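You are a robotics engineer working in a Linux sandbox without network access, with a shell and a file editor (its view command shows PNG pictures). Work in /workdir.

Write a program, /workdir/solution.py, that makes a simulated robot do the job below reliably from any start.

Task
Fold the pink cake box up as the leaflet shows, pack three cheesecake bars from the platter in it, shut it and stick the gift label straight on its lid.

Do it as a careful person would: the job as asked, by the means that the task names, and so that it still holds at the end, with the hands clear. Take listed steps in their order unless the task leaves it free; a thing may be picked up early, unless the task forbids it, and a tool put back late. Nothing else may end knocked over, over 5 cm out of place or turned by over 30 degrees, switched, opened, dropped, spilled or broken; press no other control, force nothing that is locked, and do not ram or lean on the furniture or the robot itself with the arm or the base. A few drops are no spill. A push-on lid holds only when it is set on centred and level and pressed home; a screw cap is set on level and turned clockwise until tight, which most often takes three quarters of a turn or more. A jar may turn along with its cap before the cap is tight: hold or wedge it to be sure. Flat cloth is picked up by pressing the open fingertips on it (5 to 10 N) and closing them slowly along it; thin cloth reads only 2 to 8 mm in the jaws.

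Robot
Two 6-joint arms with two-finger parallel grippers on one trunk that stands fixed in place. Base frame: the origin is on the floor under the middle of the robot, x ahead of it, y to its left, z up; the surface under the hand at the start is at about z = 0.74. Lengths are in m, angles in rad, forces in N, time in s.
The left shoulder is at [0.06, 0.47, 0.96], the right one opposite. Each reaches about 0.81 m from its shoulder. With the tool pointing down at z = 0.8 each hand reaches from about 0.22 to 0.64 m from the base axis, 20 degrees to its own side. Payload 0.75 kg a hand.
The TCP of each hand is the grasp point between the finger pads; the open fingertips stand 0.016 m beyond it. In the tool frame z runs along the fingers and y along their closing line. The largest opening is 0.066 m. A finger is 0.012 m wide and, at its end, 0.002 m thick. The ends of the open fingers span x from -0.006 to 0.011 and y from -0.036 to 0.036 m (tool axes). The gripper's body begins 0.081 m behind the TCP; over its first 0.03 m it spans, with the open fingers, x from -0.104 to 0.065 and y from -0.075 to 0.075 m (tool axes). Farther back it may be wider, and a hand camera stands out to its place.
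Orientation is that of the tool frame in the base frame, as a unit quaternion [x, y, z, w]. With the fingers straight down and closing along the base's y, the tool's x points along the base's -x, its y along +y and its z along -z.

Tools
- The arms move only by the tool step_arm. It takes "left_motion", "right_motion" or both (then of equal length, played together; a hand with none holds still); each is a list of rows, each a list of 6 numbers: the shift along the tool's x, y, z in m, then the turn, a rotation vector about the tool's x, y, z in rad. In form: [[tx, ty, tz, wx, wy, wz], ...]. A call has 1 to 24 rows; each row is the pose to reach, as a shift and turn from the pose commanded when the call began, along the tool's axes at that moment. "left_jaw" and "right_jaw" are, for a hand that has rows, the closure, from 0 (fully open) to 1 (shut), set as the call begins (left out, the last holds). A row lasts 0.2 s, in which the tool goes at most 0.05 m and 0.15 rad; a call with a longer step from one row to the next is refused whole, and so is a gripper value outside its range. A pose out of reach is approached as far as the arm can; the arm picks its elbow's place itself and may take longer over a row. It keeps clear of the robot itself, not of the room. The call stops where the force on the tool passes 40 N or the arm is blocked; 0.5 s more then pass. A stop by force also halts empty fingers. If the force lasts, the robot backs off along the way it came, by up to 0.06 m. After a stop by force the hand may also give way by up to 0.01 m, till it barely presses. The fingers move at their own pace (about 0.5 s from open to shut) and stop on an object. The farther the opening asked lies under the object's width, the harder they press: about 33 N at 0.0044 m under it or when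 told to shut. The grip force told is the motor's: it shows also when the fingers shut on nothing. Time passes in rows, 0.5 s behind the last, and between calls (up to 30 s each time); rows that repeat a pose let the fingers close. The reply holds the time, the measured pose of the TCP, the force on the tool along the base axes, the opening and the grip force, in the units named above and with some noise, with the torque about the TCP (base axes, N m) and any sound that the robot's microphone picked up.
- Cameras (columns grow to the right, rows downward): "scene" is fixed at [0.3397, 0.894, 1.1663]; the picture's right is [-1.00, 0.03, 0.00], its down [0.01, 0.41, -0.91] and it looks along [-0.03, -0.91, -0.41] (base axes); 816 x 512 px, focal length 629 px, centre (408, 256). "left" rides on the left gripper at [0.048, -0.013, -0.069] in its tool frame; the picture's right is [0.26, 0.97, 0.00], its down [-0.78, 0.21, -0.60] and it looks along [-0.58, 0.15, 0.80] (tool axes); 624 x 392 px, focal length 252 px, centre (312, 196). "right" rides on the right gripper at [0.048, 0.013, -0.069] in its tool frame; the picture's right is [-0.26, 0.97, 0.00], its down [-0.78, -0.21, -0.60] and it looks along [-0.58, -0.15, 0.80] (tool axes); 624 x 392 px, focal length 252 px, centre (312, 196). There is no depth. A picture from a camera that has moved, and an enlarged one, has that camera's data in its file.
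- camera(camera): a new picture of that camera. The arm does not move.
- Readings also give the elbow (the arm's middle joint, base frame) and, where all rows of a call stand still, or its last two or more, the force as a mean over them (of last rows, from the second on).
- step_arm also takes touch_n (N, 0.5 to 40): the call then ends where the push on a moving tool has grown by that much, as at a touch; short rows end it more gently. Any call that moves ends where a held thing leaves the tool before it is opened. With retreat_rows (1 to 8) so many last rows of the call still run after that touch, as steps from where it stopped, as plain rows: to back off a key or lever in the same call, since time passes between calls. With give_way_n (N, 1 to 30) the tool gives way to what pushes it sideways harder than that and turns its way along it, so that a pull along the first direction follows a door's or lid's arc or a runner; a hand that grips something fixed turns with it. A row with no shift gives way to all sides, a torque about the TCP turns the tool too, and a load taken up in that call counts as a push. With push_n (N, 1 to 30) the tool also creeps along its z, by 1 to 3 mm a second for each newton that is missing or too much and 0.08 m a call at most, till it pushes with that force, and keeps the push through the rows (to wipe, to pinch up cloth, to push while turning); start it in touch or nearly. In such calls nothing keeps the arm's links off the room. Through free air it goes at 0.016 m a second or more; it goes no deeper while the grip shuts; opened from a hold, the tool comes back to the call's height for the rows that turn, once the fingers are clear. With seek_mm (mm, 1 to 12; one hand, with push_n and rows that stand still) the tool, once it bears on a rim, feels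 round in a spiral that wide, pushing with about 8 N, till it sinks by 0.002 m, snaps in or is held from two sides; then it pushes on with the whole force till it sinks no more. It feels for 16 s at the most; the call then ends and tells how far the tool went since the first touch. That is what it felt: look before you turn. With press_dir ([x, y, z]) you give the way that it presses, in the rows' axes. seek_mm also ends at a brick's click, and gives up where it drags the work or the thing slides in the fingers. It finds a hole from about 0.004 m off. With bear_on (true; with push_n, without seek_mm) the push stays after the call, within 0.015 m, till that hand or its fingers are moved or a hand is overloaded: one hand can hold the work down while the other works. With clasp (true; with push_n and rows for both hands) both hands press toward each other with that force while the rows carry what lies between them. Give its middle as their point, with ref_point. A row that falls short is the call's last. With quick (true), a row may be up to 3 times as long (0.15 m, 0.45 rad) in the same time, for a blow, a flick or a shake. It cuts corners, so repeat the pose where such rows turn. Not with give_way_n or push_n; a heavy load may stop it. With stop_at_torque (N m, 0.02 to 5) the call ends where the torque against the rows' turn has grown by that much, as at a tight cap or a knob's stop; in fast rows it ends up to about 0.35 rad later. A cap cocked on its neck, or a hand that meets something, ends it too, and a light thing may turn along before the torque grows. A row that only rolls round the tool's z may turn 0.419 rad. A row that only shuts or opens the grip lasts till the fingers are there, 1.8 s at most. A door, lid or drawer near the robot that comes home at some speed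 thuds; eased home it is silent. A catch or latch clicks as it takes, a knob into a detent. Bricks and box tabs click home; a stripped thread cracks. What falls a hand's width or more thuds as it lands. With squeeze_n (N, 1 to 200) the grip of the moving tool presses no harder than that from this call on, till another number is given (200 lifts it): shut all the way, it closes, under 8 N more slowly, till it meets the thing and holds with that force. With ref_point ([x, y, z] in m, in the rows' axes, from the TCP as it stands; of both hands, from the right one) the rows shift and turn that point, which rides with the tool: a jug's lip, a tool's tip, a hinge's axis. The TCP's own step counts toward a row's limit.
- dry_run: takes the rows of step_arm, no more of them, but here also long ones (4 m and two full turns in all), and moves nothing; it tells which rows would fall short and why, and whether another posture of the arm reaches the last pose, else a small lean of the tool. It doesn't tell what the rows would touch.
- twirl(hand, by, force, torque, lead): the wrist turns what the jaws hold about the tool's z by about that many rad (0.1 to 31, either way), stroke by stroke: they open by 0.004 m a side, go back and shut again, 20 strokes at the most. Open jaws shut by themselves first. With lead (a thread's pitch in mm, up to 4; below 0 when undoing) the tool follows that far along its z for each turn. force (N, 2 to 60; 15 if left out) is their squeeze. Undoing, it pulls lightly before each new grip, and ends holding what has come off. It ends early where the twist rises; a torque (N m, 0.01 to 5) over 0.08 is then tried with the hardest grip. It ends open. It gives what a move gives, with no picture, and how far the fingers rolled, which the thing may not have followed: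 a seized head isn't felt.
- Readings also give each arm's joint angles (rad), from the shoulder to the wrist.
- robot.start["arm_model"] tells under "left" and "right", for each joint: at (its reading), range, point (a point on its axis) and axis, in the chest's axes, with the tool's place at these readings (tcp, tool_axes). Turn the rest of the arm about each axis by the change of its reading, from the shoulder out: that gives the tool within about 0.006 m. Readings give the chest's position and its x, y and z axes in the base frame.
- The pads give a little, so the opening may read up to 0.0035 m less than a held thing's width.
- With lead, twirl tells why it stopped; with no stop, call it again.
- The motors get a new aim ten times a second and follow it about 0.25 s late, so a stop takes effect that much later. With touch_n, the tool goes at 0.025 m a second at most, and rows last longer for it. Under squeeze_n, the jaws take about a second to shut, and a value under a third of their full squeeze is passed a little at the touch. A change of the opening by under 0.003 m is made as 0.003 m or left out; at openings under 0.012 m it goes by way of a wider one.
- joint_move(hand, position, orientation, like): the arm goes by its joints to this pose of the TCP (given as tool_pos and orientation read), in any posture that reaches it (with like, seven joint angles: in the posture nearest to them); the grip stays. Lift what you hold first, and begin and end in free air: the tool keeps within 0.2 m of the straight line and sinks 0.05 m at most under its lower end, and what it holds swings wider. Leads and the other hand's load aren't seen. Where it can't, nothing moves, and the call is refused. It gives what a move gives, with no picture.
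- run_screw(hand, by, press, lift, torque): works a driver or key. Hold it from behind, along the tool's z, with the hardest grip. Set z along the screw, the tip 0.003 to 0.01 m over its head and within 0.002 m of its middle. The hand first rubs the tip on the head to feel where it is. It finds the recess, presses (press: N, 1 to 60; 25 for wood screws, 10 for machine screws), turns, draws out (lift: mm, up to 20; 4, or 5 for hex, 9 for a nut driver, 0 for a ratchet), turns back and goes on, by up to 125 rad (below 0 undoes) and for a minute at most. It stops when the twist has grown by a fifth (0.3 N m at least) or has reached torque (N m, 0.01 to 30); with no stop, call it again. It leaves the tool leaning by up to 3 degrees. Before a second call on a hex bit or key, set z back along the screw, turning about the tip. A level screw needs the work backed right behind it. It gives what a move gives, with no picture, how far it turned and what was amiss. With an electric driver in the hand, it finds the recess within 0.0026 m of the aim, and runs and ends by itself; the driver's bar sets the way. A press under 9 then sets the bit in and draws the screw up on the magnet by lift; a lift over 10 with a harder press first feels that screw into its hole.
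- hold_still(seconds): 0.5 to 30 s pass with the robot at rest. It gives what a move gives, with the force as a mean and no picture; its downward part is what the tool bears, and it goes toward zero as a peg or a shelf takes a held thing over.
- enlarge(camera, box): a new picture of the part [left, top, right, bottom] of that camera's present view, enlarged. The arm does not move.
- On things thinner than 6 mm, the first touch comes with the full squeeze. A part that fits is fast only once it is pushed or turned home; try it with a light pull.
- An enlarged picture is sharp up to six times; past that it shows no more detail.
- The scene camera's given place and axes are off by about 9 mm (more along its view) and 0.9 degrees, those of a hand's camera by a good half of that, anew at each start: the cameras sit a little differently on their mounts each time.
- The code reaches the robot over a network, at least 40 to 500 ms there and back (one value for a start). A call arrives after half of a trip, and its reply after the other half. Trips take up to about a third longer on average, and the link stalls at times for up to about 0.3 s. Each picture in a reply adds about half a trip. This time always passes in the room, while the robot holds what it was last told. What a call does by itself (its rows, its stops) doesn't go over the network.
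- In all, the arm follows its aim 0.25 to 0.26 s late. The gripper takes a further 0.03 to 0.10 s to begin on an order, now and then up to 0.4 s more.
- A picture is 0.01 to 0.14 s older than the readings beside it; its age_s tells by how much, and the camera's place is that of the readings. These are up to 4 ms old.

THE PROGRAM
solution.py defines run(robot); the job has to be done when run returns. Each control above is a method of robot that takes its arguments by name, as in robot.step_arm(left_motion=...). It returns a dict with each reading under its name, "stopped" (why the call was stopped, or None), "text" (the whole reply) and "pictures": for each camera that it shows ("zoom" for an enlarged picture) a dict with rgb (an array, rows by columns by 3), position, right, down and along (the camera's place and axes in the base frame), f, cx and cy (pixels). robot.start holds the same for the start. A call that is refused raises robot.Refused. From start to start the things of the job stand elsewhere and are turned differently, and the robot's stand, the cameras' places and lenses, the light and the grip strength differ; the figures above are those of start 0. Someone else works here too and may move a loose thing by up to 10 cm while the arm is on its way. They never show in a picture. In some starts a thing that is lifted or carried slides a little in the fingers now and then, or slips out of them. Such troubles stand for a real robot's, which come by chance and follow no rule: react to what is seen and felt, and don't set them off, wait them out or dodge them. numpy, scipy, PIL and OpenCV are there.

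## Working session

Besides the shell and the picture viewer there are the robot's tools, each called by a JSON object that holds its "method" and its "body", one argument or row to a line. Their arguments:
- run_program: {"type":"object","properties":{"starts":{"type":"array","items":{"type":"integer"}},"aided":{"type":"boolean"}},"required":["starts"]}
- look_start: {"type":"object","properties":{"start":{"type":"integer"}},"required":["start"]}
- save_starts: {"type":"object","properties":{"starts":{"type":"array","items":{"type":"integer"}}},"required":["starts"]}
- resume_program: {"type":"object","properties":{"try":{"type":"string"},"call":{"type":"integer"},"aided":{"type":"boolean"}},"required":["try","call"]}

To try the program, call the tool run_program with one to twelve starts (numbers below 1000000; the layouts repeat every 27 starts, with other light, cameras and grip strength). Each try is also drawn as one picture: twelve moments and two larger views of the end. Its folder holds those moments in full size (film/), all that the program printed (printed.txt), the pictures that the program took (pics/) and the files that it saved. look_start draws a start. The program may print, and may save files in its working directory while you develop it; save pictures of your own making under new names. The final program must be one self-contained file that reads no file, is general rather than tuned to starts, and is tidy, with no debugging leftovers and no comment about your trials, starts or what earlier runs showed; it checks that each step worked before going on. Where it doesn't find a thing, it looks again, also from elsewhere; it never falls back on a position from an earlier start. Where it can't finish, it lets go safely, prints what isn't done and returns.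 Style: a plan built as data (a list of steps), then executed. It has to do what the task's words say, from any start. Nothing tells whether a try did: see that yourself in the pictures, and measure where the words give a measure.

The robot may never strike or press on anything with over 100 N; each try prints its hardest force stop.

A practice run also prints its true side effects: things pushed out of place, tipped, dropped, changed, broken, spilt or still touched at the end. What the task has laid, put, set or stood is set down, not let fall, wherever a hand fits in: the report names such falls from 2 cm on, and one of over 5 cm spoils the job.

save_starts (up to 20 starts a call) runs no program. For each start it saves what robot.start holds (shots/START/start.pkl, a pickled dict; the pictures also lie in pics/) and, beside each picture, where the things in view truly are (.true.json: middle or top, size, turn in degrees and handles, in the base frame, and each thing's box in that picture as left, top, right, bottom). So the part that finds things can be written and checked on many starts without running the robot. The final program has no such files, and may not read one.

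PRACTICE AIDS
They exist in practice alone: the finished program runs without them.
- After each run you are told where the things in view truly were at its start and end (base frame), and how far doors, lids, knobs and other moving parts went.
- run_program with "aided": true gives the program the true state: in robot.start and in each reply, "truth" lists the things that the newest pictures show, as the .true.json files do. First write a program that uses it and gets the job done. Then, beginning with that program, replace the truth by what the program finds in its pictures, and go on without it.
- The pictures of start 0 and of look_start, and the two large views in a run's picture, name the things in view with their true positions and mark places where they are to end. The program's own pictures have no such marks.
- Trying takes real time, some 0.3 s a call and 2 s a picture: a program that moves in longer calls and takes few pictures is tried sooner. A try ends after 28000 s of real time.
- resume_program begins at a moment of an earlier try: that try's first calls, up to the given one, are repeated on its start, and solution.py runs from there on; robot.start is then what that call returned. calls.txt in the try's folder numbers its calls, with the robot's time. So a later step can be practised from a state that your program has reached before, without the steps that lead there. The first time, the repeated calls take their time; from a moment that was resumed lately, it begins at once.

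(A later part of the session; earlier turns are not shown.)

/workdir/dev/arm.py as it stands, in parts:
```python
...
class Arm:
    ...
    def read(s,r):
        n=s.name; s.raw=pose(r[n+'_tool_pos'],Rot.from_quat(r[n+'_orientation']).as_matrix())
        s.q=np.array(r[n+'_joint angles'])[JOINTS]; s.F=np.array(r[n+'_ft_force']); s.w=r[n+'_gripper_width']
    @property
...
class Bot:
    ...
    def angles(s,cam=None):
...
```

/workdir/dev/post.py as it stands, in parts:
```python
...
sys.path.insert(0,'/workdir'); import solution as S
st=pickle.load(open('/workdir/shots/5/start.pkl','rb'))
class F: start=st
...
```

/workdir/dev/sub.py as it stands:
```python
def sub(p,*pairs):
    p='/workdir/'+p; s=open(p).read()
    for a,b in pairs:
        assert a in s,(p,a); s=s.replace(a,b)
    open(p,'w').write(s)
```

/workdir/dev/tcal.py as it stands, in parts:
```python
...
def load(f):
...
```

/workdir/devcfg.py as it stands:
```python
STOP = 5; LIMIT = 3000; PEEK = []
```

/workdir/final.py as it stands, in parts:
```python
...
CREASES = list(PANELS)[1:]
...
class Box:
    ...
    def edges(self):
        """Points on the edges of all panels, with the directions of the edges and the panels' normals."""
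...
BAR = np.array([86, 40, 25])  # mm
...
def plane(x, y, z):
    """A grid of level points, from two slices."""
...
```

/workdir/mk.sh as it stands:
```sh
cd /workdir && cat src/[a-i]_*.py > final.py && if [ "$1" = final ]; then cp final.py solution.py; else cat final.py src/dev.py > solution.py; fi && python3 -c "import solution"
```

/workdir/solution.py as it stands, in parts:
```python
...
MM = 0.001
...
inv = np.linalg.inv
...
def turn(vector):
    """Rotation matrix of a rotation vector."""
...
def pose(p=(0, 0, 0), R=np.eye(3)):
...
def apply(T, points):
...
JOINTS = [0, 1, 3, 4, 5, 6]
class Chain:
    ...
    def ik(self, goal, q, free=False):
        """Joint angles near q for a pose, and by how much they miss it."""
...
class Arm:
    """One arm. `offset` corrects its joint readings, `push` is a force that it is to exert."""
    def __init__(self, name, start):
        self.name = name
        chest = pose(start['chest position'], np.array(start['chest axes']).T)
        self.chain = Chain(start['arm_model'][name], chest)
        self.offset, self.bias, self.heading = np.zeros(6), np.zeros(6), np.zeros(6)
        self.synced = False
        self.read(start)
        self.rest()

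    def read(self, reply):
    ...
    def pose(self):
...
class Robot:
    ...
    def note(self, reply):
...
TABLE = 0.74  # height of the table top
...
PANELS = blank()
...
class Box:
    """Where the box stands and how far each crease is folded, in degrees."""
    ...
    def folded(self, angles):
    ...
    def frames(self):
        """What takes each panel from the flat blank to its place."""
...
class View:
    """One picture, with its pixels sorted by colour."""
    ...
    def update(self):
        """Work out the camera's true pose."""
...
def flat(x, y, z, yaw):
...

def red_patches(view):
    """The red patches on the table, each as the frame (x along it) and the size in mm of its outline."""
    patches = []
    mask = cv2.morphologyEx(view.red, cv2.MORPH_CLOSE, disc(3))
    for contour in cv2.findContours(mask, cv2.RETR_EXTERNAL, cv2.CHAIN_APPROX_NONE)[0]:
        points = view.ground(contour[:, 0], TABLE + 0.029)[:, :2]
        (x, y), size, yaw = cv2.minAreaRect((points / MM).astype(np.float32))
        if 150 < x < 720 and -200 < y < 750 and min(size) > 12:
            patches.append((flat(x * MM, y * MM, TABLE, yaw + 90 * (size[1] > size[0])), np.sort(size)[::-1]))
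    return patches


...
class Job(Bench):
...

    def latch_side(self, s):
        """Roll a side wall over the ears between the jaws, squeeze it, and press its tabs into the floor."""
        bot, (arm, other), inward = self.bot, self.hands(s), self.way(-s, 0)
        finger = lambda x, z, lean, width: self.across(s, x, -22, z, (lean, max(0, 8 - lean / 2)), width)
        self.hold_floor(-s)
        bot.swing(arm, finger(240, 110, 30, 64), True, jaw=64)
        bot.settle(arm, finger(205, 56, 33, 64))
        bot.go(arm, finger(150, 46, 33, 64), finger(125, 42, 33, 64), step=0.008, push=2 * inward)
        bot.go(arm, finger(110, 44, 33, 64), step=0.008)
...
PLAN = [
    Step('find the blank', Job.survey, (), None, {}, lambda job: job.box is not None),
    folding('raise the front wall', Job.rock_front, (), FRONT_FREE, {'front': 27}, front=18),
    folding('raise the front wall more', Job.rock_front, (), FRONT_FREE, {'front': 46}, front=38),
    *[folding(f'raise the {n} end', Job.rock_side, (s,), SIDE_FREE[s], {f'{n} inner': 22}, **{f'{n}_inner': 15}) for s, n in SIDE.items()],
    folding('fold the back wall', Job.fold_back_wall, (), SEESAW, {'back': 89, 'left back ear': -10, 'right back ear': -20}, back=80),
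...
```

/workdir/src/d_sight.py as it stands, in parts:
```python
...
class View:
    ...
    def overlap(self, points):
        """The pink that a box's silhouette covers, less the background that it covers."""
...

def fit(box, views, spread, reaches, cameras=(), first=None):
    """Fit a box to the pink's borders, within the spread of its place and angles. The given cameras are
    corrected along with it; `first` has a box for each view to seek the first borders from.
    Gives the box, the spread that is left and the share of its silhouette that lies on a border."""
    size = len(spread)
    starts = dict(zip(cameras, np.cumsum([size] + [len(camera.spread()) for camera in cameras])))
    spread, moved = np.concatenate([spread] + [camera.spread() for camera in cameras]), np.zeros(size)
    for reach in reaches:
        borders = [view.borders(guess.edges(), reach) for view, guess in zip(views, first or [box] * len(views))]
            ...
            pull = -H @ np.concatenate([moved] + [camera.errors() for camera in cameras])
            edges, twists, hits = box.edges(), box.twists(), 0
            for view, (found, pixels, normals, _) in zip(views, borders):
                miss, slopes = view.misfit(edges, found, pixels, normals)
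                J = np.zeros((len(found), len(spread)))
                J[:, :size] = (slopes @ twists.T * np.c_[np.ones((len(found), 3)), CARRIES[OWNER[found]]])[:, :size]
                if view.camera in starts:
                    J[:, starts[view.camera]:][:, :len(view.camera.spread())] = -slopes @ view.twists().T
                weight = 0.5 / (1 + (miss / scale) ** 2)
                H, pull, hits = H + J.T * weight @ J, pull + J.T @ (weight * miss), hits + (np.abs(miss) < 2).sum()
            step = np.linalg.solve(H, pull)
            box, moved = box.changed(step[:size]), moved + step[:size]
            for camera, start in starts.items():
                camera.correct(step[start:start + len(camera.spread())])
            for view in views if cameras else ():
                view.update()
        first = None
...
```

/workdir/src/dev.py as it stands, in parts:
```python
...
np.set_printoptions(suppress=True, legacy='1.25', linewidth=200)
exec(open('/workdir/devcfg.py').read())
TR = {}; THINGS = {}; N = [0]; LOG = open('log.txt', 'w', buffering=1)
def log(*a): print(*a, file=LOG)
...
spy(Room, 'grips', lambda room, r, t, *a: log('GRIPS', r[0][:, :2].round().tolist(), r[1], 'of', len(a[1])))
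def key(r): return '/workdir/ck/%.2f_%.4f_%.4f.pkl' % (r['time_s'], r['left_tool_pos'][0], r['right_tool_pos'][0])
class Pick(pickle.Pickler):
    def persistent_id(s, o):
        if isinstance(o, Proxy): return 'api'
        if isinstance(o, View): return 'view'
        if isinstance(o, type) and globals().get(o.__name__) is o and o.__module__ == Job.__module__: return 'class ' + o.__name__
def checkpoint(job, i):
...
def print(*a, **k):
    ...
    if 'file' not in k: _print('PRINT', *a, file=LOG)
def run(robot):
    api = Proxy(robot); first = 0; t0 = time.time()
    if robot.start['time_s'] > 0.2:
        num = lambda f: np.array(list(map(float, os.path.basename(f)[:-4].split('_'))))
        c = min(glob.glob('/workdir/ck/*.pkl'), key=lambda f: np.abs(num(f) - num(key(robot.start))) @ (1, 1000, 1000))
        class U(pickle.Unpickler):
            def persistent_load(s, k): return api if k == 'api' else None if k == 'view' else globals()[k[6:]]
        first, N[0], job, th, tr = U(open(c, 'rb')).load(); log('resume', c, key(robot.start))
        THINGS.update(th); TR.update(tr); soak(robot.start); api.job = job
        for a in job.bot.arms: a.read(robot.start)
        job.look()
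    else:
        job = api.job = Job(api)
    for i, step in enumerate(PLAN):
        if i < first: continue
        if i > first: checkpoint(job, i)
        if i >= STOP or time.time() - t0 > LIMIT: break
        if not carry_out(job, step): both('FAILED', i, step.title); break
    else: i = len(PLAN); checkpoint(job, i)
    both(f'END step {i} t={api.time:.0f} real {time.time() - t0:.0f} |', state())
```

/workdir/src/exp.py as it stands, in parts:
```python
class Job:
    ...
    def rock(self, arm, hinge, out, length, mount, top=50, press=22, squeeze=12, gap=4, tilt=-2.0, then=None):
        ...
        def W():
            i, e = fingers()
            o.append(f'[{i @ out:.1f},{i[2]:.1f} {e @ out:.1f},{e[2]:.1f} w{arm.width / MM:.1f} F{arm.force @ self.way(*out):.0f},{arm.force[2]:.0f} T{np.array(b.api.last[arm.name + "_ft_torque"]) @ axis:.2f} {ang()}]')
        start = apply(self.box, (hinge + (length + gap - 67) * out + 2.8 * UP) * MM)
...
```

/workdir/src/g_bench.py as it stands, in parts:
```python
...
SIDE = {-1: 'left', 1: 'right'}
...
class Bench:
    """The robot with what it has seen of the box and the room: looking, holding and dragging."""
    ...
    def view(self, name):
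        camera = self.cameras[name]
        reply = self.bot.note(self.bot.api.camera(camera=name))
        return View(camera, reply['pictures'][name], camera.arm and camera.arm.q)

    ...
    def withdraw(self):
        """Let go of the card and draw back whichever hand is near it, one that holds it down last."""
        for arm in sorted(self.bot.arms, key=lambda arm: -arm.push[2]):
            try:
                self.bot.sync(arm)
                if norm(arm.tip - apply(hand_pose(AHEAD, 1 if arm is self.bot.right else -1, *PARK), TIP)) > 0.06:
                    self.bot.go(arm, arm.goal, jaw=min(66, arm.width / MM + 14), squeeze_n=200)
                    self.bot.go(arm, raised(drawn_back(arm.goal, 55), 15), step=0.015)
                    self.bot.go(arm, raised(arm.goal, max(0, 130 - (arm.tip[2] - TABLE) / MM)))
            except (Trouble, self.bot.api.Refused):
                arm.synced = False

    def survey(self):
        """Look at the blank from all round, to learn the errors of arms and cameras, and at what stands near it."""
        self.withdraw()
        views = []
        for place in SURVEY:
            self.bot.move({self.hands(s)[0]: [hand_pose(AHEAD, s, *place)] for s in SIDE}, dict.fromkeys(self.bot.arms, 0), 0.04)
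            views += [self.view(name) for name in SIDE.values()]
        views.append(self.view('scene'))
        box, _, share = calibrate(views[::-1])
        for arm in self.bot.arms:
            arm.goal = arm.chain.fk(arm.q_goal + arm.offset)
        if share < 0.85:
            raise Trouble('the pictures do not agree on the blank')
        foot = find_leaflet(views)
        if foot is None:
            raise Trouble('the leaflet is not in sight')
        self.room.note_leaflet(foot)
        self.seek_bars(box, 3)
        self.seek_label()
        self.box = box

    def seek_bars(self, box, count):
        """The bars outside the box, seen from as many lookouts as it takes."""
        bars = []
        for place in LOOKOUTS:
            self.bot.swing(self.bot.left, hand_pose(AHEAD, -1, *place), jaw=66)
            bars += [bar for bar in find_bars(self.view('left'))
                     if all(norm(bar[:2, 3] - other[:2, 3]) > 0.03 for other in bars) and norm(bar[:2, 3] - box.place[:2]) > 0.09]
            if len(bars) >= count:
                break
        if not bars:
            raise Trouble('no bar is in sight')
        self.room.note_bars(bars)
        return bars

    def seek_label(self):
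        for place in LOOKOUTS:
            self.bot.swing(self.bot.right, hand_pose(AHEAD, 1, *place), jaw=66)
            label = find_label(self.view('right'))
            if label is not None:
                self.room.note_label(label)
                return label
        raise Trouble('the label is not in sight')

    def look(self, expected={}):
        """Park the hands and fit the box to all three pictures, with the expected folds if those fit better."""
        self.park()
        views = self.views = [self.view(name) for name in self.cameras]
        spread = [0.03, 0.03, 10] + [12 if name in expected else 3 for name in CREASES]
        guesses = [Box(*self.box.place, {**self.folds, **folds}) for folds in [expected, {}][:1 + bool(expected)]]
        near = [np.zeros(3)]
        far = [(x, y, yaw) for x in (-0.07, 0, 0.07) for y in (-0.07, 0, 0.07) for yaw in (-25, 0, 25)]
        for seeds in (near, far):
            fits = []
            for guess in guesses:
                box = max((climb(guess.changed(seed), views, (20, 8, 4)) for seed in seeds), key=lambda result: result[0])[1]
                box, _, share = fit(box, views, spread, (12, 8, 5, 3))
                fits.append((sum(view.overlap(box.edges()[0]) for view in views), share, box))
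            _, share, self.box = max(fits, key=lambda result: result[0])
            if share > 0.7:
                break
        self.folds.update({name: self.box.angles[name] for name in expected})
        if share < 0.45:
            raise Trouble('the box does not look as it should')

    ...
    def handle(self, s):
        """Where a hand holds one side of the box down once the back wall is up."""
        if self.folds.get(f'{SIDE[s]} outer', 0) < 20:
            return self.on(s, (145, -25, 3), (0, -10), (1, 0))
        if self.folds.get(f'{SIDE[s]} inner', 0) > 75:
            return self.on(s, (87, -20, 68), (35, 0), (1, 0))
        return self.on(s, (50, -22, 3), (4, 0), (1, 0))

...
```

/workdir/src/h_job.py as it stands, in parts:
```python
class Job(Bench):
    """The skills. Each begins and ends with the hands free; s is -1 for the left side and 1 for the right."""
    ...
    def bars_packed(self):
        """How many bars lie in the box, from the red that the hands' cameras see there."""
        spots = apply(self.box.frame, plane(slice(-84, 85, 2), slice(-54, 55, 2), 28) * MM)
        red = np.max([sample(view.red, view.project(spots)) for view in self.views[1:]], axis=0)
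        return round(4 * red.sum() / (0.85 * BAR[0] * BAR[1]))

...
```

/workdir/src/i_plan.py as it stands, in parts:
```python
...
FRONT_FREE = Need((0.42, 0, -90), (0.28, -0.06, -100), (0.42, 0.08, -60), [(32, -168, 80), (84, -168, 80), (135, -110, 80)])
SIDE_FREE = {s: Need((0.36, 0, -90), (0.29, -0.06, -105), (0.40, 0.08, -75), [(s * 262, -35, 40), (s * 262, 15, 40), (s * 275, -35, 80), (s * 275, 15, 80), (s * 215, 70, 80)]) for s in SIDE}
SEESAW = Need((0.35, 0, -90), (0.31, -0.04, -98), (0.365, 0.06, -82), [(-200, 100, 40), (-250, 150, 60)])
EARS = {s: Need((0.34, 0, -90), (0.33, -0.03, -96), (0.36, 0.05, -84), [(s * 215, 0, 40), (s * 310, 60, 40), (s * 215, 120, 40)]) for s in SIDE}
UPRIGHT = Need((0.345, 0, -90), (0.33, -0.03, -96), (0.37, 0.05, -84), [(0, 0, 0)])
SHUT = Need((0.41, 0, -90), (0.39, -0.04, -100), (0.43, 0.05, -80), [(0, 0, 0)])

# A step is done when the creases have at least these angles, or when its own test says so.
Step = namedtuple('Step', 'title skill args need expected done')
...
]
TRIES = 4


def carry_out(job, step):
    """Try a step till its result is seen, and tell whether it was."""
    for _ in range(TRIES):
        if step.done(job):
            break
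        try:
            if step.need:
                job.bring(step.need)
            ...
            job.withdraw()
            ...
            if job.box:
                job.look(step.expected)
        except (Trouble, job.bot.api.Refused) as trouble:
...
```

```bash
cd /workdir; python3 - <<'EOF'
import sys; sys.path.insert(0,'/workdir/dev')
from sub import sub
sub('src/g_bench.py',("""        reply = self.bot.note(self.bot.api.camera(camera=name))
        return View(camera, reply['pictures'][name], camera.arm and camera.arm.q)""","""        return View(camera, self.bot.api.camera(camera=name)['pictures'][name], camera.arm and camera.arm.q)"""))
sub('src/dev.py',("def run(robot):\n","def run(robot):\n    try: run_(robot)\n    except Exception: log(traceback.format_exc()); print('CRASH', traceback.format_exc().strip().split(chr(10))[-1])\ndef run_(robot):\n"))
EOF
cat > dev/fake.py <<'EOF'
"""kinematic stand-in with drawn pictures, to shake out plain errors"""
import os,sys,pickle,numpy as np,cv2,runpy
os.makedirs('/tmp/fake',exist_ok=True); os.chdir('/tmp/fake')
G={'__name__':'sol'}; exec(compile(open('/workdir/solution.py').read().replace('/workdir/ck/','/tmp/fake/'),'/workdir/solution.py','exec'),G); globals().update({k:v for k,v in G.items() if k[0]!='_' and k not in('print',)})
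G['STOP']=99; G['PEEK']=[]
st=pickle.load(open('/workdir/shots/5/start.pkl','rb')); st.pop('truth',None)
class Fake:
    Refused=KeyboardInterrupt
    def __init__(s):
        s.start=st; s.arms={n:Arm(n,st) for n in('left','right')}; s.t=0; s.box=Box(*map(float,sys.argv[1:4])); s.w={'left':.066,'right':.066}; s.bars=0
        s.mount={n:inv(s.arms[n].raw)@s.campose(st['pictures'][n]) for n in s.arms}
    def campose(s,p): return pose(p['position'],np.array([p['right'],p['down'],p['along']]).T)
    def reply(s):
        r={'text':'','stopped':None,'time_s':s.t}
        for n,a in s.arms.items():
            r.update({n+'_tool_pos':a.raw[:3,3],n+'_orientation':Rotation.from_matrix(a.raw[:3,:3]).as_quat(),n+'_joint angles':np.insert(a.q,2,0),n+'_ft_force':np.zeros(3),n+'_ft_torque':np.zeros(3),n+'_gripper_width':s.w[n]})
        return r
    def step_arm(s,**k):
        for n,a in s.arms.items():
            if n+'_motion' in k:
                assert 1<=len(k[n+'_motion'])<=24; T0=a.raw
                for row in k[n+'_motion']: a.raw=T0@pose(row[:3],turn(row[3:])); a.q=a.chain.ik(a.raw,a.q)[0]
                if n+'_jaw' in k:
                    f=sys._getframe(); names=[]
                    while f: names.append(f.f_code.co_name); f=f.f_back
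                    s.w[n]=max(0.066*(1-k[n+'_jaw']),{12:.06,4.5:.039}.get(k.get('squeeze_n'),(.008 if 'latch_side' in names else .002) if 'pinch' in names else 0))
        s.t+=0.7+0.2*len(k.get('left_motion') or k['right_motion']); return s.reply()
    def joint_move(s,hand,position,orientation,like):
        a=s.arms[hand]; a.raw=pose(position,Rotation.from_quat(orientation).as_matrix()); a.q=a.chain.ik(a.raw,np.array(like)[JOINTS])[0]; s.t+=1.5; return s.reply()
    def hold_still(s,seconds): s.t+=seconds; return s.reply()
    def camera(s,camera):
        p=dict(st['pictures'][camera]); T=s.campose(p) if camera=='scene' else s.arms[camera].raw@s.mount[camera]
        im=np.full(p['rgb'].shape,190,np.uint8); fr=s.box.frames()
        def poly(P,col):
            l=apply(inv(T),P)
            if l[:,2].min()>0.02: cv2.fillPoly(im,[np.round((l[:,:2]/l[:,2:]*p['f']+[p['cx']-.5,p['cy']-.5])*16).astype(np.int32)],col,cv2.LINE_AA,4)
        for n,pn in PANELS.items(): poly(apply(fr[n],np.c_[pn[3],np.full(len(pn[3]),2)]*MM),(190,125,140))
        for x in (-45,45,0)[:s.bars]: poly(apply(s.box.frame,np.array([(x+a*19,b*42,28) for a,b in((-1,-1),(1,-1),(1,1),(-1,1))])*MM),(170,30,40))
        p.update(rgb=im,position=T[:3,3],right=T[:3,0],down=T[:3,1],along=T[:3,2]); return {'pictures':{camera:p},'text':''}
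F=Fake(); B=[flat(0.45+0.03*i,0.33+0.07*i,TABLE,-25) for i in range(3)]
G['find_bars']=lambda v:B[F.bars:]; G['red_patches']=lambda v:[(b,0) for b in B]; G['find_label']=lambda v:flat(0.53,-0.33,0.815,-100); G['find_leaflet']=lambda v:flat(0.66,0,TABLE,2)
def wrapskill(step):
    def f(job,*a):
        step.skill(job,*a); F.box=F.box.folded(step.expected); F.bars+=step.title.startswith('pack')
    return step._replace(skill=f)
G['PLAN'][:]=map(wrapskill,PLAN)
d=Bench.drag
def drag(job,*a,**k): d(job,*a,**k); F.box=Box(*job.box.place,F.box.angles)
Bench.drag=drag
G['run'](F)
EOF
sh mk.sh; rm -f log.txt; time python3 dev/fake.py 0.45 0.02 110; grep -v '^  ' /tmp/fake/log.txt | cut -c1-170 | tail -40
```

```text
END step 25 t=1581 real 80 | 
== call 343 t=498 next 8:fold the front wall | 
LOOK 366 share 0.86 cpu 0.8 F=88 B=89 LFE=-15 LBE=75 LI=19 RFE=-16 RBE=79 RI=19 | [  0.329  -0.001 -83.982] || 
== call 367 t=551 next 9:fold the left front ear | 
LOOK 393 share 0.98 cpu 0.9 F=88 B=89 LFE=85 LBE=75 LI=19 RFE=-16 RBE=79 RI=19 | [  0.329  -0.001 -83.929] || 
== call 394 t=604 next 10:fold the right front ear | 
LOOK 420 share 0.99 cpu 0.8 F=87 B=89 LFE=86 LBE=74 LI=20 RFE=76 RBE=79 RI=20 | [  0.329  -0.001 -83.937] || 
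== call 421 t=656 next 11:crease the left wall | 
LOOK 454 share 0.84 cpu 0.8 F=87 B=89 LFE=86 LBE=75 LO=45 LT=41 LI=20 RFE=76 RBE=79 RI=20 | [  0.329  -0.001 -83.908] || 
== call 455 t=719 next 12:latch the left wall | 
LOOK 529 share 0.89 cpu 0.9 F=88 B=89 LFE=93 LBE=84 LO=88 LT=75 LI=84 RFE=76 RBE=79 RI=20 | [  0.329  -0.002 -83.914] || 
== call 530 t=829 next 13:crease the right wall | 
LOOK 564 share 0.91 cpu 1.1 F=88 B=89 LFE=93 LBE=83 LO=89 LT=74 LI=83 RFE=76 RBE=79 RO=44 RT=40 RI=21 | [  0.329  -0.001 -83.952] || 
== call 565 t=896 next 14:latch the right wall | 
LOOK 637 share 0.92 cpu 1.1 F=88 B=88 LFE=93 LBE=83 LO=89 LT=74 LI=83 RFE=91 RBE=81 RO=88 RT=69 RI=85 | [  0.329  -0.001 -83.93 ] || 
== call 638 t=1008 next 15:pack bar 1 | 
BARS [(array([0.45, 0.33]), -25), (array([0.48, 0.4 ]), -25), (array([0.51, 0.47]), -25)] []
LOOK 662 share 1.00 cpu 0.3 F=88 B=88 LFE=93 LBE=83 LO=89 LT=74 LI=83 RFE=91 RBE=81 RO=88 RT=68 RI=85 | [  0.329  -0.001 -83.9  ] || 
== call 663 t=1045 next 16:pack bar 2 | 
BARS [(array([0.48, 0.4 ]), -25), (array([0.51, 0.47]), -25)] []
LOOK 688 share 1.00 cpu 0.4 F=88 B=88 LFE=93 LBE=84 LO=89 LT=74 LI=83 RFE=91 RBE=81 RO=88 RT=68 RI=85 | [  0.329  -0.001 -83.919] || 
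== call 689 t=1085 next 17:pack bar 3 | 
== call 690 t=1085 next 18:fold the tuck | 
LOOK 730 share 1.00 cpu 0.9 F=88 B=89 T=61 LFE=93 LBE=84 LO=89 LT=74 LI=83 RFE=91 RBE=81 RO=89 RT=69 RI=85 | [  0.329  -0.001 -83.927] || 
== call 731 t=1146 next 19:turn the right wing | 
LOOK 767 share 0.96 cpu 1.3 F=88 B=89 T=61 LFE=93 LBE=83 LO=89 LT=74 LI=83 RFE=91 RBE=81 RW=55 RO=89 RT=69 RI=85 | [  0.329  -0.001 -83.986] || 
== call 768 t=1206 next 20:turn the left wing | 
LOOK 807 share 1.00 cpu 1.2 F=88 B=89 T=61 LFE=93 LBE=83 LW=52 LO=89 LT=74 LI=83 RFE=91 RBE=81 RW=54 RO=88 RT=69 RI=85 | [  0.329  -0.001 -83.927] || 
== call 808 t=1270 next 21:fold the right wing | 
LOOK 850 share 1.00 cpu 1.4 F=88 B=89 T=60 LFE=93 LBE=83 LW=53 LO=89 LT=74 LI=83 RFE=91 RBE=81 RW=83 RO=88 RT=68 RI=85 | [  0.329  -0.001 -83.885] || 
== call 851 t=1335 next 22:fold the left wing | 
LOOK 893 share 0.99 cpu 0.8 F=88 B=89 T=61 LFE=93 LBE=83 LW=78 LO=89 LT=74 LI=83 RFE=91 RBE=81 RW=82 RO=89 RT=68 RI=85 | [  0.329  -0.001 -83.918] || 
== call 894 t=1397 next 23:shut the lid | 
LOOK 931 share 0.71 cpu 1.5 F=88 B=87 lid=121 T=104 LFE=93 LBE=84 LW=97 LO=89 LT=74 LI=83 RFE=91 RBE=81 RW=98 RO=88 RT=68 RI=85 | [  0.329  -0.001 -83.955] || 
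== call 932 t=1450 next 24:stick the label on | 
STATION [  0.329  -0.001 -83.955] -> [  0.41   -0.001 -90.   ]
LOOK 960 share 0.99 cpu 0.8 F=88 B=87 lid=118 T=104 LFE=93 LBE=84 LW=97 LO=89 LT=73 LI=83 RFE=91 RBE=81 RW=101 RO=88 RT=69 RI=85 | [  0.409  -0.001 -89.976] || 
LABEL (array([ 0.53, -0.33]), -100.0) [None, None]
LOOK 1011 share 0.99 cpu 0.8 F=88 B=87 lid=118 T=104 LFE=93 LBE=84 LW=97 LO=88 LT=73 LI=83 RFE=91 RBE=81 RW=101 RO=88 RT=68 RI=85 | [  0.409  -0.002 -89.967] || 
== call 1012 t=1581 next 25:end | 
PRINT END step 25 t=1581 real 80 | 
real	1m20.720s
user	1m20.569s
sys	0m0.458s
```

```bash
cd /workdir; python3 - <<'EOF'
from final import *
import pickle
st=pickle.load(open('shots/5/start.pkl','rb'))
print(plane(slice(-84, 85, 2), slice(-54, 55, 2), 28).shape, [ (s.title, s.done.__defaults__) for s in PLAN if s.title.startswith('pack')])
EOF
grep -n "BARS\|== call 6[3-9]\|pack:\|make_way" /tmp/fake/log.txt | cut -c1-140 | head -50 | tail -22
```

```text
(85, 55, 3) [('pack bar 1', (1,)), ('pack bar 2', (2,)), ('pack bar 3', (3,))]
710:BARS [(array([0.48, 0.4 ]), -25), (array([0.51, 0.47]), -25)] []
711:  666 step pack:1276<f:44 L[-376.4  202.1   92. ] F[0 0 0] w66.0
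712:  667 step pack:1277<f:44 L[-377.8  198.    53.7] F[0 0 0] w66.0
713:  668 step pack:1277<f:44 L[-378.7  199.    54.6] F[0 0 0] w66.0
714:  669 came pack:1278<f:44 left
715:  670 step pack:1280<f:44 L[-379.   199.1   14.8] F[0 0 0] w66.0
716:  671 step pack:1281<f:44 L[-379.   199.1   14.8] F[0 0 0] w39.0
717:  672 step pack:1283<f:44 L[-377.2  204.6   40.7] F[0 0 0] w39.0
718:  673 step pack:1288<f:44 L[-376.3  206.7   67.5] F[0 0 0] w39.0
719:  674 step pack:1289<f:44 L[-187.1   -7.2   62. ] F[0 0 0] w39.0
720:  675 step pack:1291<f:44 L[-145.3   -6.5   93. ] F[0 0 0] w39.0
721:  676 step pack:1292<f:44 L[32.3 -5.6 96.8] F[0 0 0] w39.0
722:  677 step pack:1292<f:44 L[29.3 -5.9 92. ] F[0 0 0] w39.0
723:  678 step pack:1292<f:44 L[28.4 -6.  90.6] F[0 0 0] w39.0
724:  679 step pack:1293<f:44 L[23.6 -3.6 41.2] F[0 0 0] w39.0
725:  680 step pack:1293<f:44 L[26.7 -4.6 43.9] F[0 0 0] w39.0
726:  681 step pack:1293<f:44 L[27.6 -4.9 44.7] F[0 0 0] w39.0
727:  682 step pack:1294<f:44 L[27.8 -5.  10.8] F[0 0 0] w39.0
728:  683 step pack:1295<f:44 L[27.8 -5.  10.8] F[0 0 0] w46.0
729:  684 step pack:1296<f:44 L[-120.1  -34.8  126.8] F[0 0 0] w46.0
736:== call 689 t=1085 next 17:pack bar 3 | 
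738:== call 690 t=1085 next 18:fold the tuck | 
```

```bash
cd /workdir; python3 - <<'EOF'
import sys; sys.path.insert(0,'/workdir/dev')
from sub import sub
sub('src/h_job.py',("        return round(4 * red.sum() / (0.85 * BAR[0] * BAR[1]))","        return round(2 * (red.mean(1) > 0.25).sum() / BAR[1])"),("from the red that the hands' cameras see there","from the width of the red that the hands' cameras see there"))
sub('src/g_bench.py',("""    def look(self, expected={}):""","""    def look(self, expected={}, watched=()):"""),
("[12 if name in expected else 3 for name in CREASES]","[12 if name in watched else 3 for name in CREASES]"),
("fits.append((sum(view.overlap(box.edges()[0]) for view in views), share, box))","fits.append((sum(view.overlap(box.edges()[0]) for view in views), share, box, guess))"),
("_, share, self.box = max","_, share, self.box, guess = max"),
("self.folds.update({name: self.box.angles[name] for name in expected})","self.folds = {**guess.angles, **{name: self.box.angles[name] for name in watched}}"),
("fit(box, views, spread, (12, 8, 5, 3))","fit(box, views, spread, (12, 8, 5, 3), trust=0.08)"),
("        if self.folds.get(f'{SIDE[s]} inner', 0) > 75:","        if self.folds.get(f'{SIDE[s]} outer', 0) > 78:"))
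sub('src/d_sight.py',("cameras=(), first=None):","cameras=(), first=None, trust=0.5):"),("weight = 0.5 / (1","weight = trust / (1"))
s=open('/workdir/src/i_plan.py').read()
a=s.index("# A step is done"); b=s.index("TRIES = 4")
s=s[:a]+'''# A step: its skill and where that wants the box, the angles that it should leave the creases at, the least angles
# that will do, and any other test of its result.
Step = namedtuple('Step', 'title skill args need folds least test', defaults=({}, {}, lambda job: True))


def side_steps(s, n):
    return [Step(f'crease the {n} wall', Job.crease_side, (s,), UPRIGHT._replace(hands=SIDE_FREE[s].hands),
                 {f'{n} outer': 43, f'{n} top': 42, f'{n} inner': 22}, {f'{n} outer': 30, f'{n} top': 20}),
            Step(f'latch the {n} wall', Job.latch_side, (s,), UPRIGHT,
                 {f'{n} {part}': 90 for part in ('outer', 'top', 'inner', 'front ear', 'back ear')}, {f'{n} outer': 80})]


PLAN = [
    Step('find the blank', Job.survey, (), None, test=lambda job: job.box is not None),
    Step('raise the front wall', Job.rock_front, (), FRONT_FREE, {'front': 27}, {'front': 18}),
    Step('raise the front wall more', Job.rock_front, (), FRONT_FREE, {'front': 46}, {'front': 38}),
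    *[Step(f'raise the {n} end', Job.rock_side, (s,), SIDE_FREE[s], {f'{n} inner': 22}, {f'{n} inner': 15}) for s, n in SIDE.items()],
    Step('fold the back wall', Job.fold_back_wall, (), SEESAW, {'back': 89, 'left back ear': -10, 'right back ear': -20}, {'back': 80}),
    *[Step(f'fold the {n} back ear', Job.fold_back_ear, (s,), EARS[s], {f'{n} back ear': 81}, {f'{n} back ear': 65})
      for s, n in SIDE.items()],
    Step('fold the front wall', Job.fold_front_wall, (), UPRIGHT, {'front': 89, 'left front ear': -16, 'right front ear': -16}, {'front': 78}),
    *[Step(f'fold the {n} front ear', Job.fold_front_ear, (s,), UPRIGHT, {f'{n} front ear': 78}, {f'{n} front ear': 62})
      for s, n in SIDE.items()],
    *side_steps(-1, 'left'),
    *side_steps(1, 'right'),
    Step('pack the first bar', Job.pack, (-28,), UPRIGHT, test=lambda job: job.bars_packed() >= 1),
    Step('pack the second bar', Job.pack, (28,), UPRIGHT, test=lambda job: job.bars_packed() >= 2),
    Step('pack the third bar', Job.pack, (0,), UPRIGHT, test=lambda job: job.bars_packed() >= 3),
    Step('fold the tuck', Job.fold_tuck, (), UPRIGHT, {'tuck': 59}, {'tuck': 45}),
    *[Step(f'turn the {n} wing', Job.fold_wing, (s,), UPRIGHT, {f'{n} wing': 54}, {f'{n} wing': 42}) for s, n in SIDE.items()],
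    *[Step(f'fold the {n} wing', Job.fold_wing, (s,), UPRIGHT, {f'{n} wing': 83}, {f'{n} wing': 70}) for s, n in SIDE.items()],
    Step('shut the lid', Job.shut, (), UPRIGHT, {'lid': 90, 'tuck': 90, 'left wing': 90, 'right wing': 90}, {'lid': 84}),
    Step('stick the label on', Job.stick_label, (), SHUT, test=lambda job: hasattr(job, 'labelled')),
]
'''+s[b:]
s=s.replace("""def carry_out(job, step):""","""def is_done(job, step):
    return step.test(job) and all(job.box.angles[name] >= angle for name, angle in step.least.items())


def carry_out(job, step):""").replace("step.done(job)","is_done(job, step)").replace("job.look(step.expected)","job.look(step.folds, step.least)")
open('/workdir/src/i_plan.py','w').write(s)
sub('dev/fake.py',("step.expected","step.folds")); sub('chk.py',("step.expected","step.folds"))
EOF
echo "STOP = 99; LIMIT = 3600; PEEK = []" > devcfg.py; sh mk.sh; rm -f log.txt; python3 dev/fake.py 0.35 0.02 -80; grep 'LOOK' /tmp/fake/log.txt | cut -c1-170 | tail -2
```

```text
END step 25 t=1591 real 82 | 
LOOK 970 share 1.00 cpu 0.8 F=88 B=88 lid=96 T=90 LFE=90 LBE=90 LW=90 LO=88 LT=90 LI=90 RFE=90 RBE=90 RW=90 RO=89 RT=90 RI=90 | [  0.409  -0.001 -89.985] || 
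LOOK 1021 share 1.00 cpu 1.1 F=88 B=88 lid=95 T=90 LFE=90 LBE=90 LW=90 LO=89 LT=90 LI=90 RFE=90 RBE=90 RW=90 RO=88 RT=90 RI=90 | [  0.409  -0.001 -89.982] || 
```

{"method": "run_program", "body": {
  "starts": [0,2,4,9],
  "aided": true
}}

```text
start 0: the program ran to its end; ended at 390 s after 296 calls; force stops 0; side effects: cakebox front is still touched; picture: runs/076_start0/film.png
truly, at the start (base frame, m): pink cake box middle [0.252, -0.017, 0.741], turned -99.0 degrees; cheesecake bar middle [0.346, 0.375, 0.758], turned 53.0 degrees; pink cake box inside top [0.255, -0.018, 0.743], turned -99.0 degrees; cheesecake bar middle [0.282, 0.42, 0.758], turned 57.0 degrees; cheesecake bar middle [0.41, 0.33, 0.758], turned 58.0 degrees; gift label middle [0.427, -0.271, 0.815], turned -99.0 degrees; platter middle [0.346, 0.375, 0.743], turned 55.0 degrees; pink cake box left inner wall middle [0.281, 0.175, 0.741], turned to 0.0 degrees (shut 90.0, open 0.0); pink cake box back wall middle [0.339, -0.031, 0.741], turned to -0.0 degrees (shut 90.0, open 0.0); pink cake box left wall top middle [0.276, 0.141, 0.741], turned to 0.0 degrees (shut 90.0, open 0.0); pink cake box right back ear middle [0.319, -0.144, 0.741], turned to 0.0 degrees (shut 90.0, open 0.0); pink cake box right outer wall middle [0.232, -0.14, 0.741], turned to -0.0 degrees (shut 90.0, open 0.0); pink cake box front wall middle [0.165, -0.003, 0.741], turned to -0.0 degrees (shut 90.0, open 0.0); pink cake box lid middle [0.424, -0.044, 0.741], turned to -0.0 degrees (shut 90.0, open 0.0); pink cake box left outer wall middle [0.271, 0.107, 0.741], turned to -0.0 degrees (shut 90.0, open 0.0); pink cake box right wall top middle [0.227, -0.175, 0.741], turned to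 0.0 degrees (shut 90.0, open 0.0)
truly, at the end (base frame, m): pink cake box middle [0.321, -0.175, 0.957], turned -88.0 degrees; cheesecake bar middle [0.346, 0.375, 0.758], turned 53.0 degrees; cheesecake bar middle [0.282, 0.42, 0.758], turned 57.0 degrees; cheesecake bar middle [0.41, 0.33, 0.758], turned 58.0 degrees; gift label middle [0.427, -0.271, 0.815], turned -99.0 degrees; pink cake box front wall middle [0.284, -0.218, 1.017], turned to 39.7 degrees (shut 90.0, open 0.0); pink cake box right front ear middle [0.287, -0.312, 0.95], turned to 0.0 degrees (shut 90.0, open 0.0); pink cake box right outer wall middle [0.324, -0.277, 0.885], turned to -0.2 degrees (shut 90.0, open 0.0); pink cake box right wall top middle [0.325, -0.306, 0.865], turned to 0.3 degrees (shut 90.0, open 0.0); pink cake box right inner wall middle [0.326, -0.334, 0.846], turned to -0.0 degrees (shut 90.0, open 0.0); pink cake box back wall middle [0.378, -0.135, 0.903], turned to 0.4 degrees (shut 90.0, open 0.0); pink cake box right back ear middle [0.382, -0.231, 0.839], turned to 4.0 degrees (shut 90.0, open 0.0); pink cake box left outer wall middle [0.318, -0.073, 1.028], turned to -0.0 degrees (shut 90.0, open 0.0); pink cake box left back ear middle [0.374, -0.042, 0.97], turned to 0.3 degrees (shut 90.0, open 0.0); pink cake box lid middle [0.435, -0.097, 0.851], turned to 0.6 degrees (shut 90.0, open 0.0); pink cake box right lid wing middle [0.439, -0.183, 0.79], turned to 0.7 degrees (shut 90.0, open 0.0)
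truly, parts that move: pink cake box left inner wall turns from 90 (shut) to 0 (open) degrees: 0 at the start, 0 to 0.3 on the way, 0 at the end; pink cake box back wall turns from 90 (shut) to 0 (open) degrees: -0 at the start, -0.2 to 3.3 on the way, 0.4 at the end; pink cake box left wall top turns from 90 (shut) to 0 (open) degrees: 0 at the start, -0.3 to 0 on the way, -0.2 at the end; pink cake box right back ear turns from 90 (shut) to 0 (open) degrees: 0 at the start, 0 to 4.4 on the way, 4 at the end; pink cake box right outer wall turns from 90 (shut) to 0 (open) degrees: -0 at the start, -0.2 to 0.2 on the way, -0.2 at the end; pink cake box front wall turns from 90 (shut) to 0 (open) degrees: -0 at the start, -0 to 100.6 on the way, 39.7 at the end; pink cake box lid turns from 90 (shut) to 0 (open) degrees: -0 at the start, -0 to 0.8 on the way, 0.6 at the end; pink cake box left outer wall turns from 90 (shut) to 0 (open) degrees: -0 at the start, -0 to 0.7 on the way, -0 at the end
find the blank: the label is not in sight
raise the front wall: the right arm cannot reach [ 0.284 -0.051  0.777]
raise the front wall: the right arm cannot reach [ 0.284 -0.05   0.776]
raise the front wall: the right arm cannot reach [ 0.286 -0.052  0.775]
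raise the front wall more: the right arm cannot reach [ 0.288 -0.05   0.776]
raise the front wall more: the right arm cannot reach [ 0.291 -0.048  0.776]
raise the front wall more: the right arm cannot reach [ 0.296 -0.045  0.771]
raise the front wall more: the box does not look as it should
raise the left end: the hands find no hold on the blank
raise the left end: the box does not look as it should
raise the right end: the hands find no hold on the blank
raise the right end: the box does not look as it should
raise the right end: the hands find no hold on the blank
raise the right end: the box does not look as it should
raise the right end: the hands find no hold on the blank
raise the right end: the box does not look as it should
fold the back wall: the hands find no hold on the blank
fold the back wall: the box does not look as it should
fold the back wall: the hands find no hold on the blank
fold the back wall: the box does not look as it should
fold the back wall: the hands find no hold on the blank
fold the back wall: the box does not look as it should
fold the back wall: the hands find no hold on the blank
fold the back wall: the box does not look as it should
FAILED 5 fold the back wall
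END step 5 t=390 real 602 | F=40 RBE=4 | 0.321 -0.175 -88 tilt 57

start 2: the program ran to its end; ended at 1813 s after 1018 calls; force stops 0; side effects: none; picture: runs/076_start2/film.png
truly, at the start (base frame, m): pink cake box middle [0.498, 0.003, 0.741], turned 109.0 degrees; cheesecake bar middle [0.336, 0.481, 0.758], turned -50.0 degrees; pink cake box inside top [0.494, 0.002, 0.743], turned 109.0 degrees; cheesecake bar middle [0.278, 0.428, 0.758], turned -45.0 degrees; cheesecake bar middle [0.394, 0.533, 0.758], turned -46.0 degrees; gift label middle [0.426, -0.362, 0.815], turned -67.0 degrees; label feeder middle [0.461, -0.347, 0.777], turned -67.0 degrees; platter middle [0.336, 0.481, 0.743], turned -48.0 degrees; pink cake box right inner wall middle [0.434, 0.186, 0.741], turned to 0.0 degrees (shut 90.0, open 0.0); lid middle [0.729, -0.445, 0.866], turned -20.0 degrees; pink cake box right wall top middle [0.445, 0.154, 0.741], turned to 0.0 degrees (shut 90.0, open 0.0); pink cake box right outer wall middle [0.457, 0.121, 0.741], turned to -0.0 degrees (shut 90.0, open 0.0); stoneware jar middle [0.729, -0.445, 0.801], turned -20.0 degrees; pink cake box right back ear middle [0.378, 0.083, 0.741], turned to 0.0 degrees (shut 90.0, open 0.0); pink cake box right front ear middle [0.542, 0.14, 0.741], turned to -0.0 degrees (shut 90.0, open 0.0); pink cake box right lid wing middle [0.298, 0.044, 0.741], turned to 0.0 degrees (shut 90.0, open 0.0)
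truly, at the end (base frame, m): pink cake box middle [0.326, 0.004, 0.741], turned -92.0 degrees; cheesecake bar middle [0.336, 0.481, 0.758], turned -50.0 degrees; pink cake box inside top [0.33, 0.004, 0.743], turned -92.0 degrees; cheesecake bar middle [0.278, 0.428, 0.758], turned -45.0 degrees; cheesecake bar middle [0.394, 0.533, 0.758], turned -46.0 degrees; gift label middle [0.426, -0.362, 0.815], turned -67.0 degrees; pink cake box right lid wing middle [0.394, -0.104, 0.859], turned to 0.4 degrees (shut 90.0, open 0.0); pink cake box left wall top middle [0.33, 0.137, 0.794], turned to 30.0 degrees (shut 90.0, open 0.0); pink cake box left lid wing middle [0.401, 0.106, 0.859], turned to 0.1 degrees (shut 90.0, open 0.0); pink cake box left inner wall middle [0.329, 0.108, 0.807], turned to 80.2 degrees (shut 90.0, open 0.0); pink cake box right inner wall middle [0.319, -0.188, 0.754], turned to 21.6 degrees (shut 90.0, open 0.0); pink cake box left outer wall middle [0.33, 0.117, 0.766], turned to 51.7 degrees (shut 90.0, open 0.0); pink cake box left front ear middle [0.293, 0.099, 0.775], turned to 81.1 degrees (shut 90.0, open 0.0); pink cake box right wall top middle [0.32, -0.156, 0.742], turned to 0.6 degrees (shut 90.0, open 0.0); pink cake box right front ear middle [0.287, -0.089, 0.775], turned to 81.3 degrees (shut 90.0, open 0.0); pink cake box left back ear middle [0.365, 0.096, 0.774], turned to 81.2 degrees (shut 90.0, open 0.0)
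truly, parts that move: pink cake box right inner wall turns from 90 (shut) to 0 (open) degrees: 0 at the start, -0.3 to 47 on the way, 21.6 at the end; pink cake box right wall top turns from 90 (shut) to 0 (open) degrees: 0 at the start, -1 to 1.7 on the way, 0.6 at the end; pink cake box right outer wall turns from 90 (shut) to 0 (open) degrees: -0 at the start, -0.2 to 1.4 on the way, 0.2 at the end; pink cake box right back ear turns from 90 (shut) to 0 (open) degrees: 0 at the start, -32.8 to 139.7 on the way, 81.5 at the end; pink cake box right front ear turns from 90 (shut) to 0 (open) degrees: -0 at the start, -34.1 to 138.2 on the way, 81.3 at the end; pink cake box right lid wing turns from 90 (shut) to 0 (open) degrees: 0 at the start, -0.3 to 1 on the way, 0.4 at the end; pink cake box left lid wing turns from 90 (shut) to 0 (open) degrees: 0 at the start, 0 to 0.4 on the way, 0.1 at the end; pink cake box tuck flap turns from 90 (shut) to 0 (open) degrees: -0 at the start, -0 to 0.2 on the way, 0 at the end
raise the front wall more: the finger slid over the edge of the card
raise the front wall more: the finger slid over the edge of the card
raise the front wall more: the finger slid over the edge of the card
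fold the back wall: the left hand missed the card: its jaws read 0.0 mm
fold the left front ear: the left hand missed the card: its jaws read 0.0 mm
FAILED 12 latch the left wall
END step 12 t=1812 real 2039 | F=83 B=83 LFE=81 LBE=81 LO=52 LT=30 LI=80 RFE=81 RBE=82 RI=22 | 0.326 0.004 -92 tilt 0

start 4: the program ran to its end; ended at 165 s after 153 calls; force stops 0; side effects: none; picture: runs/076_start4/film.png
truly, at the start (base frame, m): pink cake box middle [0.392, 0.091, 0.741], turned 64.0 degrees; cheesecake bar middle [0.376, 0.536, 0.758], turned 158.0 degrees; pink cake box inside top [0.389, 0.093, 0.743], turned 64.0 degrees; cheesecake bar middle [0.343, 0.466, 0.758], turned 153.0 degrees; cheesecake bar middle [0.309, 0.395, 0.758], turned 157.0 degrees; gift label middle [0.482, -0.27, 0.815], turned -87.0 degrees; pink cake box left back ear middle [0.264, 0.025, 0.741], turned to 0.0 degrees (shut 90.0, open 0.0); pink cake box left outer wall middle [0.338, -0.022, 0.741], turned to -0.0 degrees (shut 90.0, open 0.0); pink cake box back wall middle [0.313, 0.129, 0.741], turned to -0.0 degrees (shut 90.0, open 0.0); pink cake box left wall top middle [0.323, -0.053, 0.741], turned to 0.0 degrees (shut 90.0, open 0.0); pink cake box left lid wing middle [0.189, 0.072, 0.741], turned to 0.0 degrees (shut 90.0, open 0.0); pink cake box left inner wall middle [0.308, -0.084, 0.741], turned to 0.0 degrees (shut 90.0, open 0.0); pink cake box lid middle [0.235, 0.167, 0.741], turned to -0.0 degrees (shut 90.0, open 0.0); pink cake box left front ear middle [0.421, -0.05, 0.741], turned to -0.0 degrees (shut 90.0, open 0.0); pink cake box front wall middle [0.471, 0.053, 0.741], turned to 0.0 degrees (shut 90.0, open 0.0); pink cake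 box tuck flap middle [0.161, 0.202, 0.741], turned to -0.0 degrees (shut 90.0, open 0.0)
truly, at the end (base frame, m): pink cake box middle [0.392, 0.091, 0.741], turned 64.0 degrees; cheesecake bar middle [0.376, 0.536, 0.758], turned 158.0 degrees; pink cake box inside top [0.389, 0.093, 0.743], turned 64.0 degrees; cheesecake bar middle [0.343, 0.466, 0.758], turned 153.0 degrees; cheesecake bar middle [0.309, 0.395, 0.758], turned 157.0 degrees; gift label middle [0.482, -0.27, 0.815], turned -87.0 degrees; pink cake box left inner wall middle [0.308, -0.084, 0.741], turned to 0.0 degrees (shut 90.0, open 0.0); label feeder middle [0.519, -0.268, 0.777], turned -87.0 degrees; pink cake box left wall top middle [0.323, -0.053, 0.741], turned to 0.0 degrees (shut 90.0, open 0.0); pink cake box left outer wall middle [0.338, -0.022, 0.741], turned to -0.0 degrees (shut 90.0, open 0.0); pink cake box left front ear middle [0.421, -0.05, 0.741], turned to -0.0 degrees (shut 90.0, open 0.0); pink cake box left back ear middle [0.264, 0.025, 0.741], turned to 0.0 degrees (shut 90.0, open 0.0); pink cake box left lid wing middle [0.189, 0.072, 0.741], turned to 0.0 degrees (shut 90.0, open 0.0); pink cake box front wall middle [0.471, 0.053, 0.741], turned to 0.0 degrees (shut 90.0, open 0.0); platter middle [0.343, 0.466, 0.743], turned 155.0 degrees
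truly, parts that move: pink cake box left back ear turns from 90 (shut) to 0 (open) degrees: 0 at the start, 0 to 0 on the way, 0 at the end; pink cake box left outer wall turns from 90 (shut) to 0 (open) degrees: -0 at the start, -0 to -0 on the way, -0 at the end; pink cake box back wall turns from 90 (shut) to 0 (open) degrees: -0 at the start, -0 to -0 on the way, -0 at the end; pink cake box left wall top turns from 90 (shut) to 0 (open) degrees: 0 at the start, 0 to 0 on the way, 0 at the end; pink cake box left lid wing turns from 90 (shut) to 0 (open) degrees: 0 at the start, 0 to 0 on the way, 0 at the end; pink cake box left inner wall turns from 90 (shut) to 0 (open) degrees: 0 at the start, 0 to 0 on the way, 0 at the end; pink cake box lid turns from 90 (shut) to 0 (open) degrees: -0 at the start, -0 to -0 on the way, -0 at the end; pink cake box left front ear turns from 90 (shut) to 0 (open) degrees: -0 at the start, -0 to -0 on the way, -0 at the end
find the blank: no bar is in sight
find the blank: no bar is in sight
find the blank: no bar is in sight
find the blank: no bar is in sight
FAILED 0 find the blank
END step 0 t=165 real 221 |  | 0.392 0.091 64 tilt 0

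start 9: the program ran to its end; ended at 217 s after 199 calls; force stops 0; side effects: none; picture: runs/076_start9/film.png
truly, at the start (base frame, m): pink cake box middle [0.336, 0.188, 0.741], turned -120.0 degrees; cheesecake bar middle [0.443, 0.608, 0.758], turned 154.0 degrees; pink cake box inside top [0.339, 0.186, 0.743], turned -120.0 degrees; cheesecake bar middle [0.368, 0.471, 0.758], turned 153.0 degrees; cheesecake bar middle [0.406, 0.54, 0.758], turned 149.0 degrees; gift label middle [0.431, -0.289, 0.815], turned -83.0 degrees; pink cake box right wall top middle [0.255, 0.05, 0.741], turned to 0.0 degrees (shut 90.0, open 0.0); pink cake box right outer wall middle [0.273, 0.08, 0.741], turned to -0.0 degrees (shut 90.0, open 0.0); pink cake box right inner wall middle [0.238, 0.02, 0.741], turned to 0.0 degrees (shut 90.0, open 0.0); pink cake box right back ear middle [0.352, 0.045, 0.741], turned to 0.0 degrees (shut 90.0, open 0.0); pink cake box right front ear middle [0.203, 0.132, 0.741], turned to -0.0 degrees (shut 90.0, open 0.0); pink cake box right lid wing middle [0.433, 0.008, 0.741], turned to 0.0 degrees (shut 90.0, open 0.0); pink cake box back wall middle [0.412, 0.143, 0.741], turned to -0.0 degrees (shut 90.0, open 0.0); pink cake box front wall middle [0.26, 0.232, 0.741], turned to 0.0 degrees (shut 90.0, open 0.0); pink cake box lid middle [0.486, 0.099, 0.741], turned to -0.0 degrees (shut 90.0, open 0.0); pink cake box left front ear middle [0.319, 0.331, 0.741], turned to -0.0 degrees (shut 90.0, open 0.0)
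truly, at the end (base frame, m): pink cake box middle [0.336, 0.188, 0.741], turned -120.0 degrees; cheesecake bar middle [0.443, 0.608, 0.758], turned 154.0 degrees; pink cake box inside top [0.339, 0.186, 0.743], turned -120.0 degrees; cheesecake bar middle [0.368, 0.471, 0.758], turned 153.0 degrees; cheesecake bar middle [0.406, 0.54, 0.758], turned 149.0 degrees; gift label middle [0.431, -0.289, 0.815], turned -83.0 degrees
truly, parts that move: pink cake box right wall top turns from 90 (shut) to 0 (open) degrees: 0 at the start, 0 to 0 on the way, 0 at the end; pink cake box right outer wall turns from 90 (shut) to 0 (open) degrees: -0 at the start, -0 to -0 on the way, -0 at the end; pink cake box right inner wall turns from 90 (shut) to 0 (open) degrees: 0 at the start, 0 to 0 on the way, 0 at the end; pink cake box right back ear turns from 90 (shut) to 0 (open) degrees: 0 at the start, 0 to 0 on the way, 0 at the end; pink cake box right front ear turns from 90 (shut) to 0 (open) degrees: -0 at the start, -0 to -0 on the way, -0 at the end; pink cake box right lid wing turns from 90 (shut) to 0 (open) degrees: 0 at the start, 0 to 0 on the way, 0 at the end; pink cake box back wall turns from 90 (shut) to 0 (open) degrees: -0 at the start, -0 to -0 on the way, -0 at the end; pink cake box front wall turns from 90 (shut) to 0 (open) degrees: 0 at the start, 0 to 0 on the way, 0 at the end
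find the blank: the label is not in sight
find the blank: the label is not in sight
find the blank: the label is not in sight
find the blank: the label is not in sight
FAILED 0 find the blank
END step 0 t=217 real 270 |  | 0.336 0.188 -120 tilt 0
```

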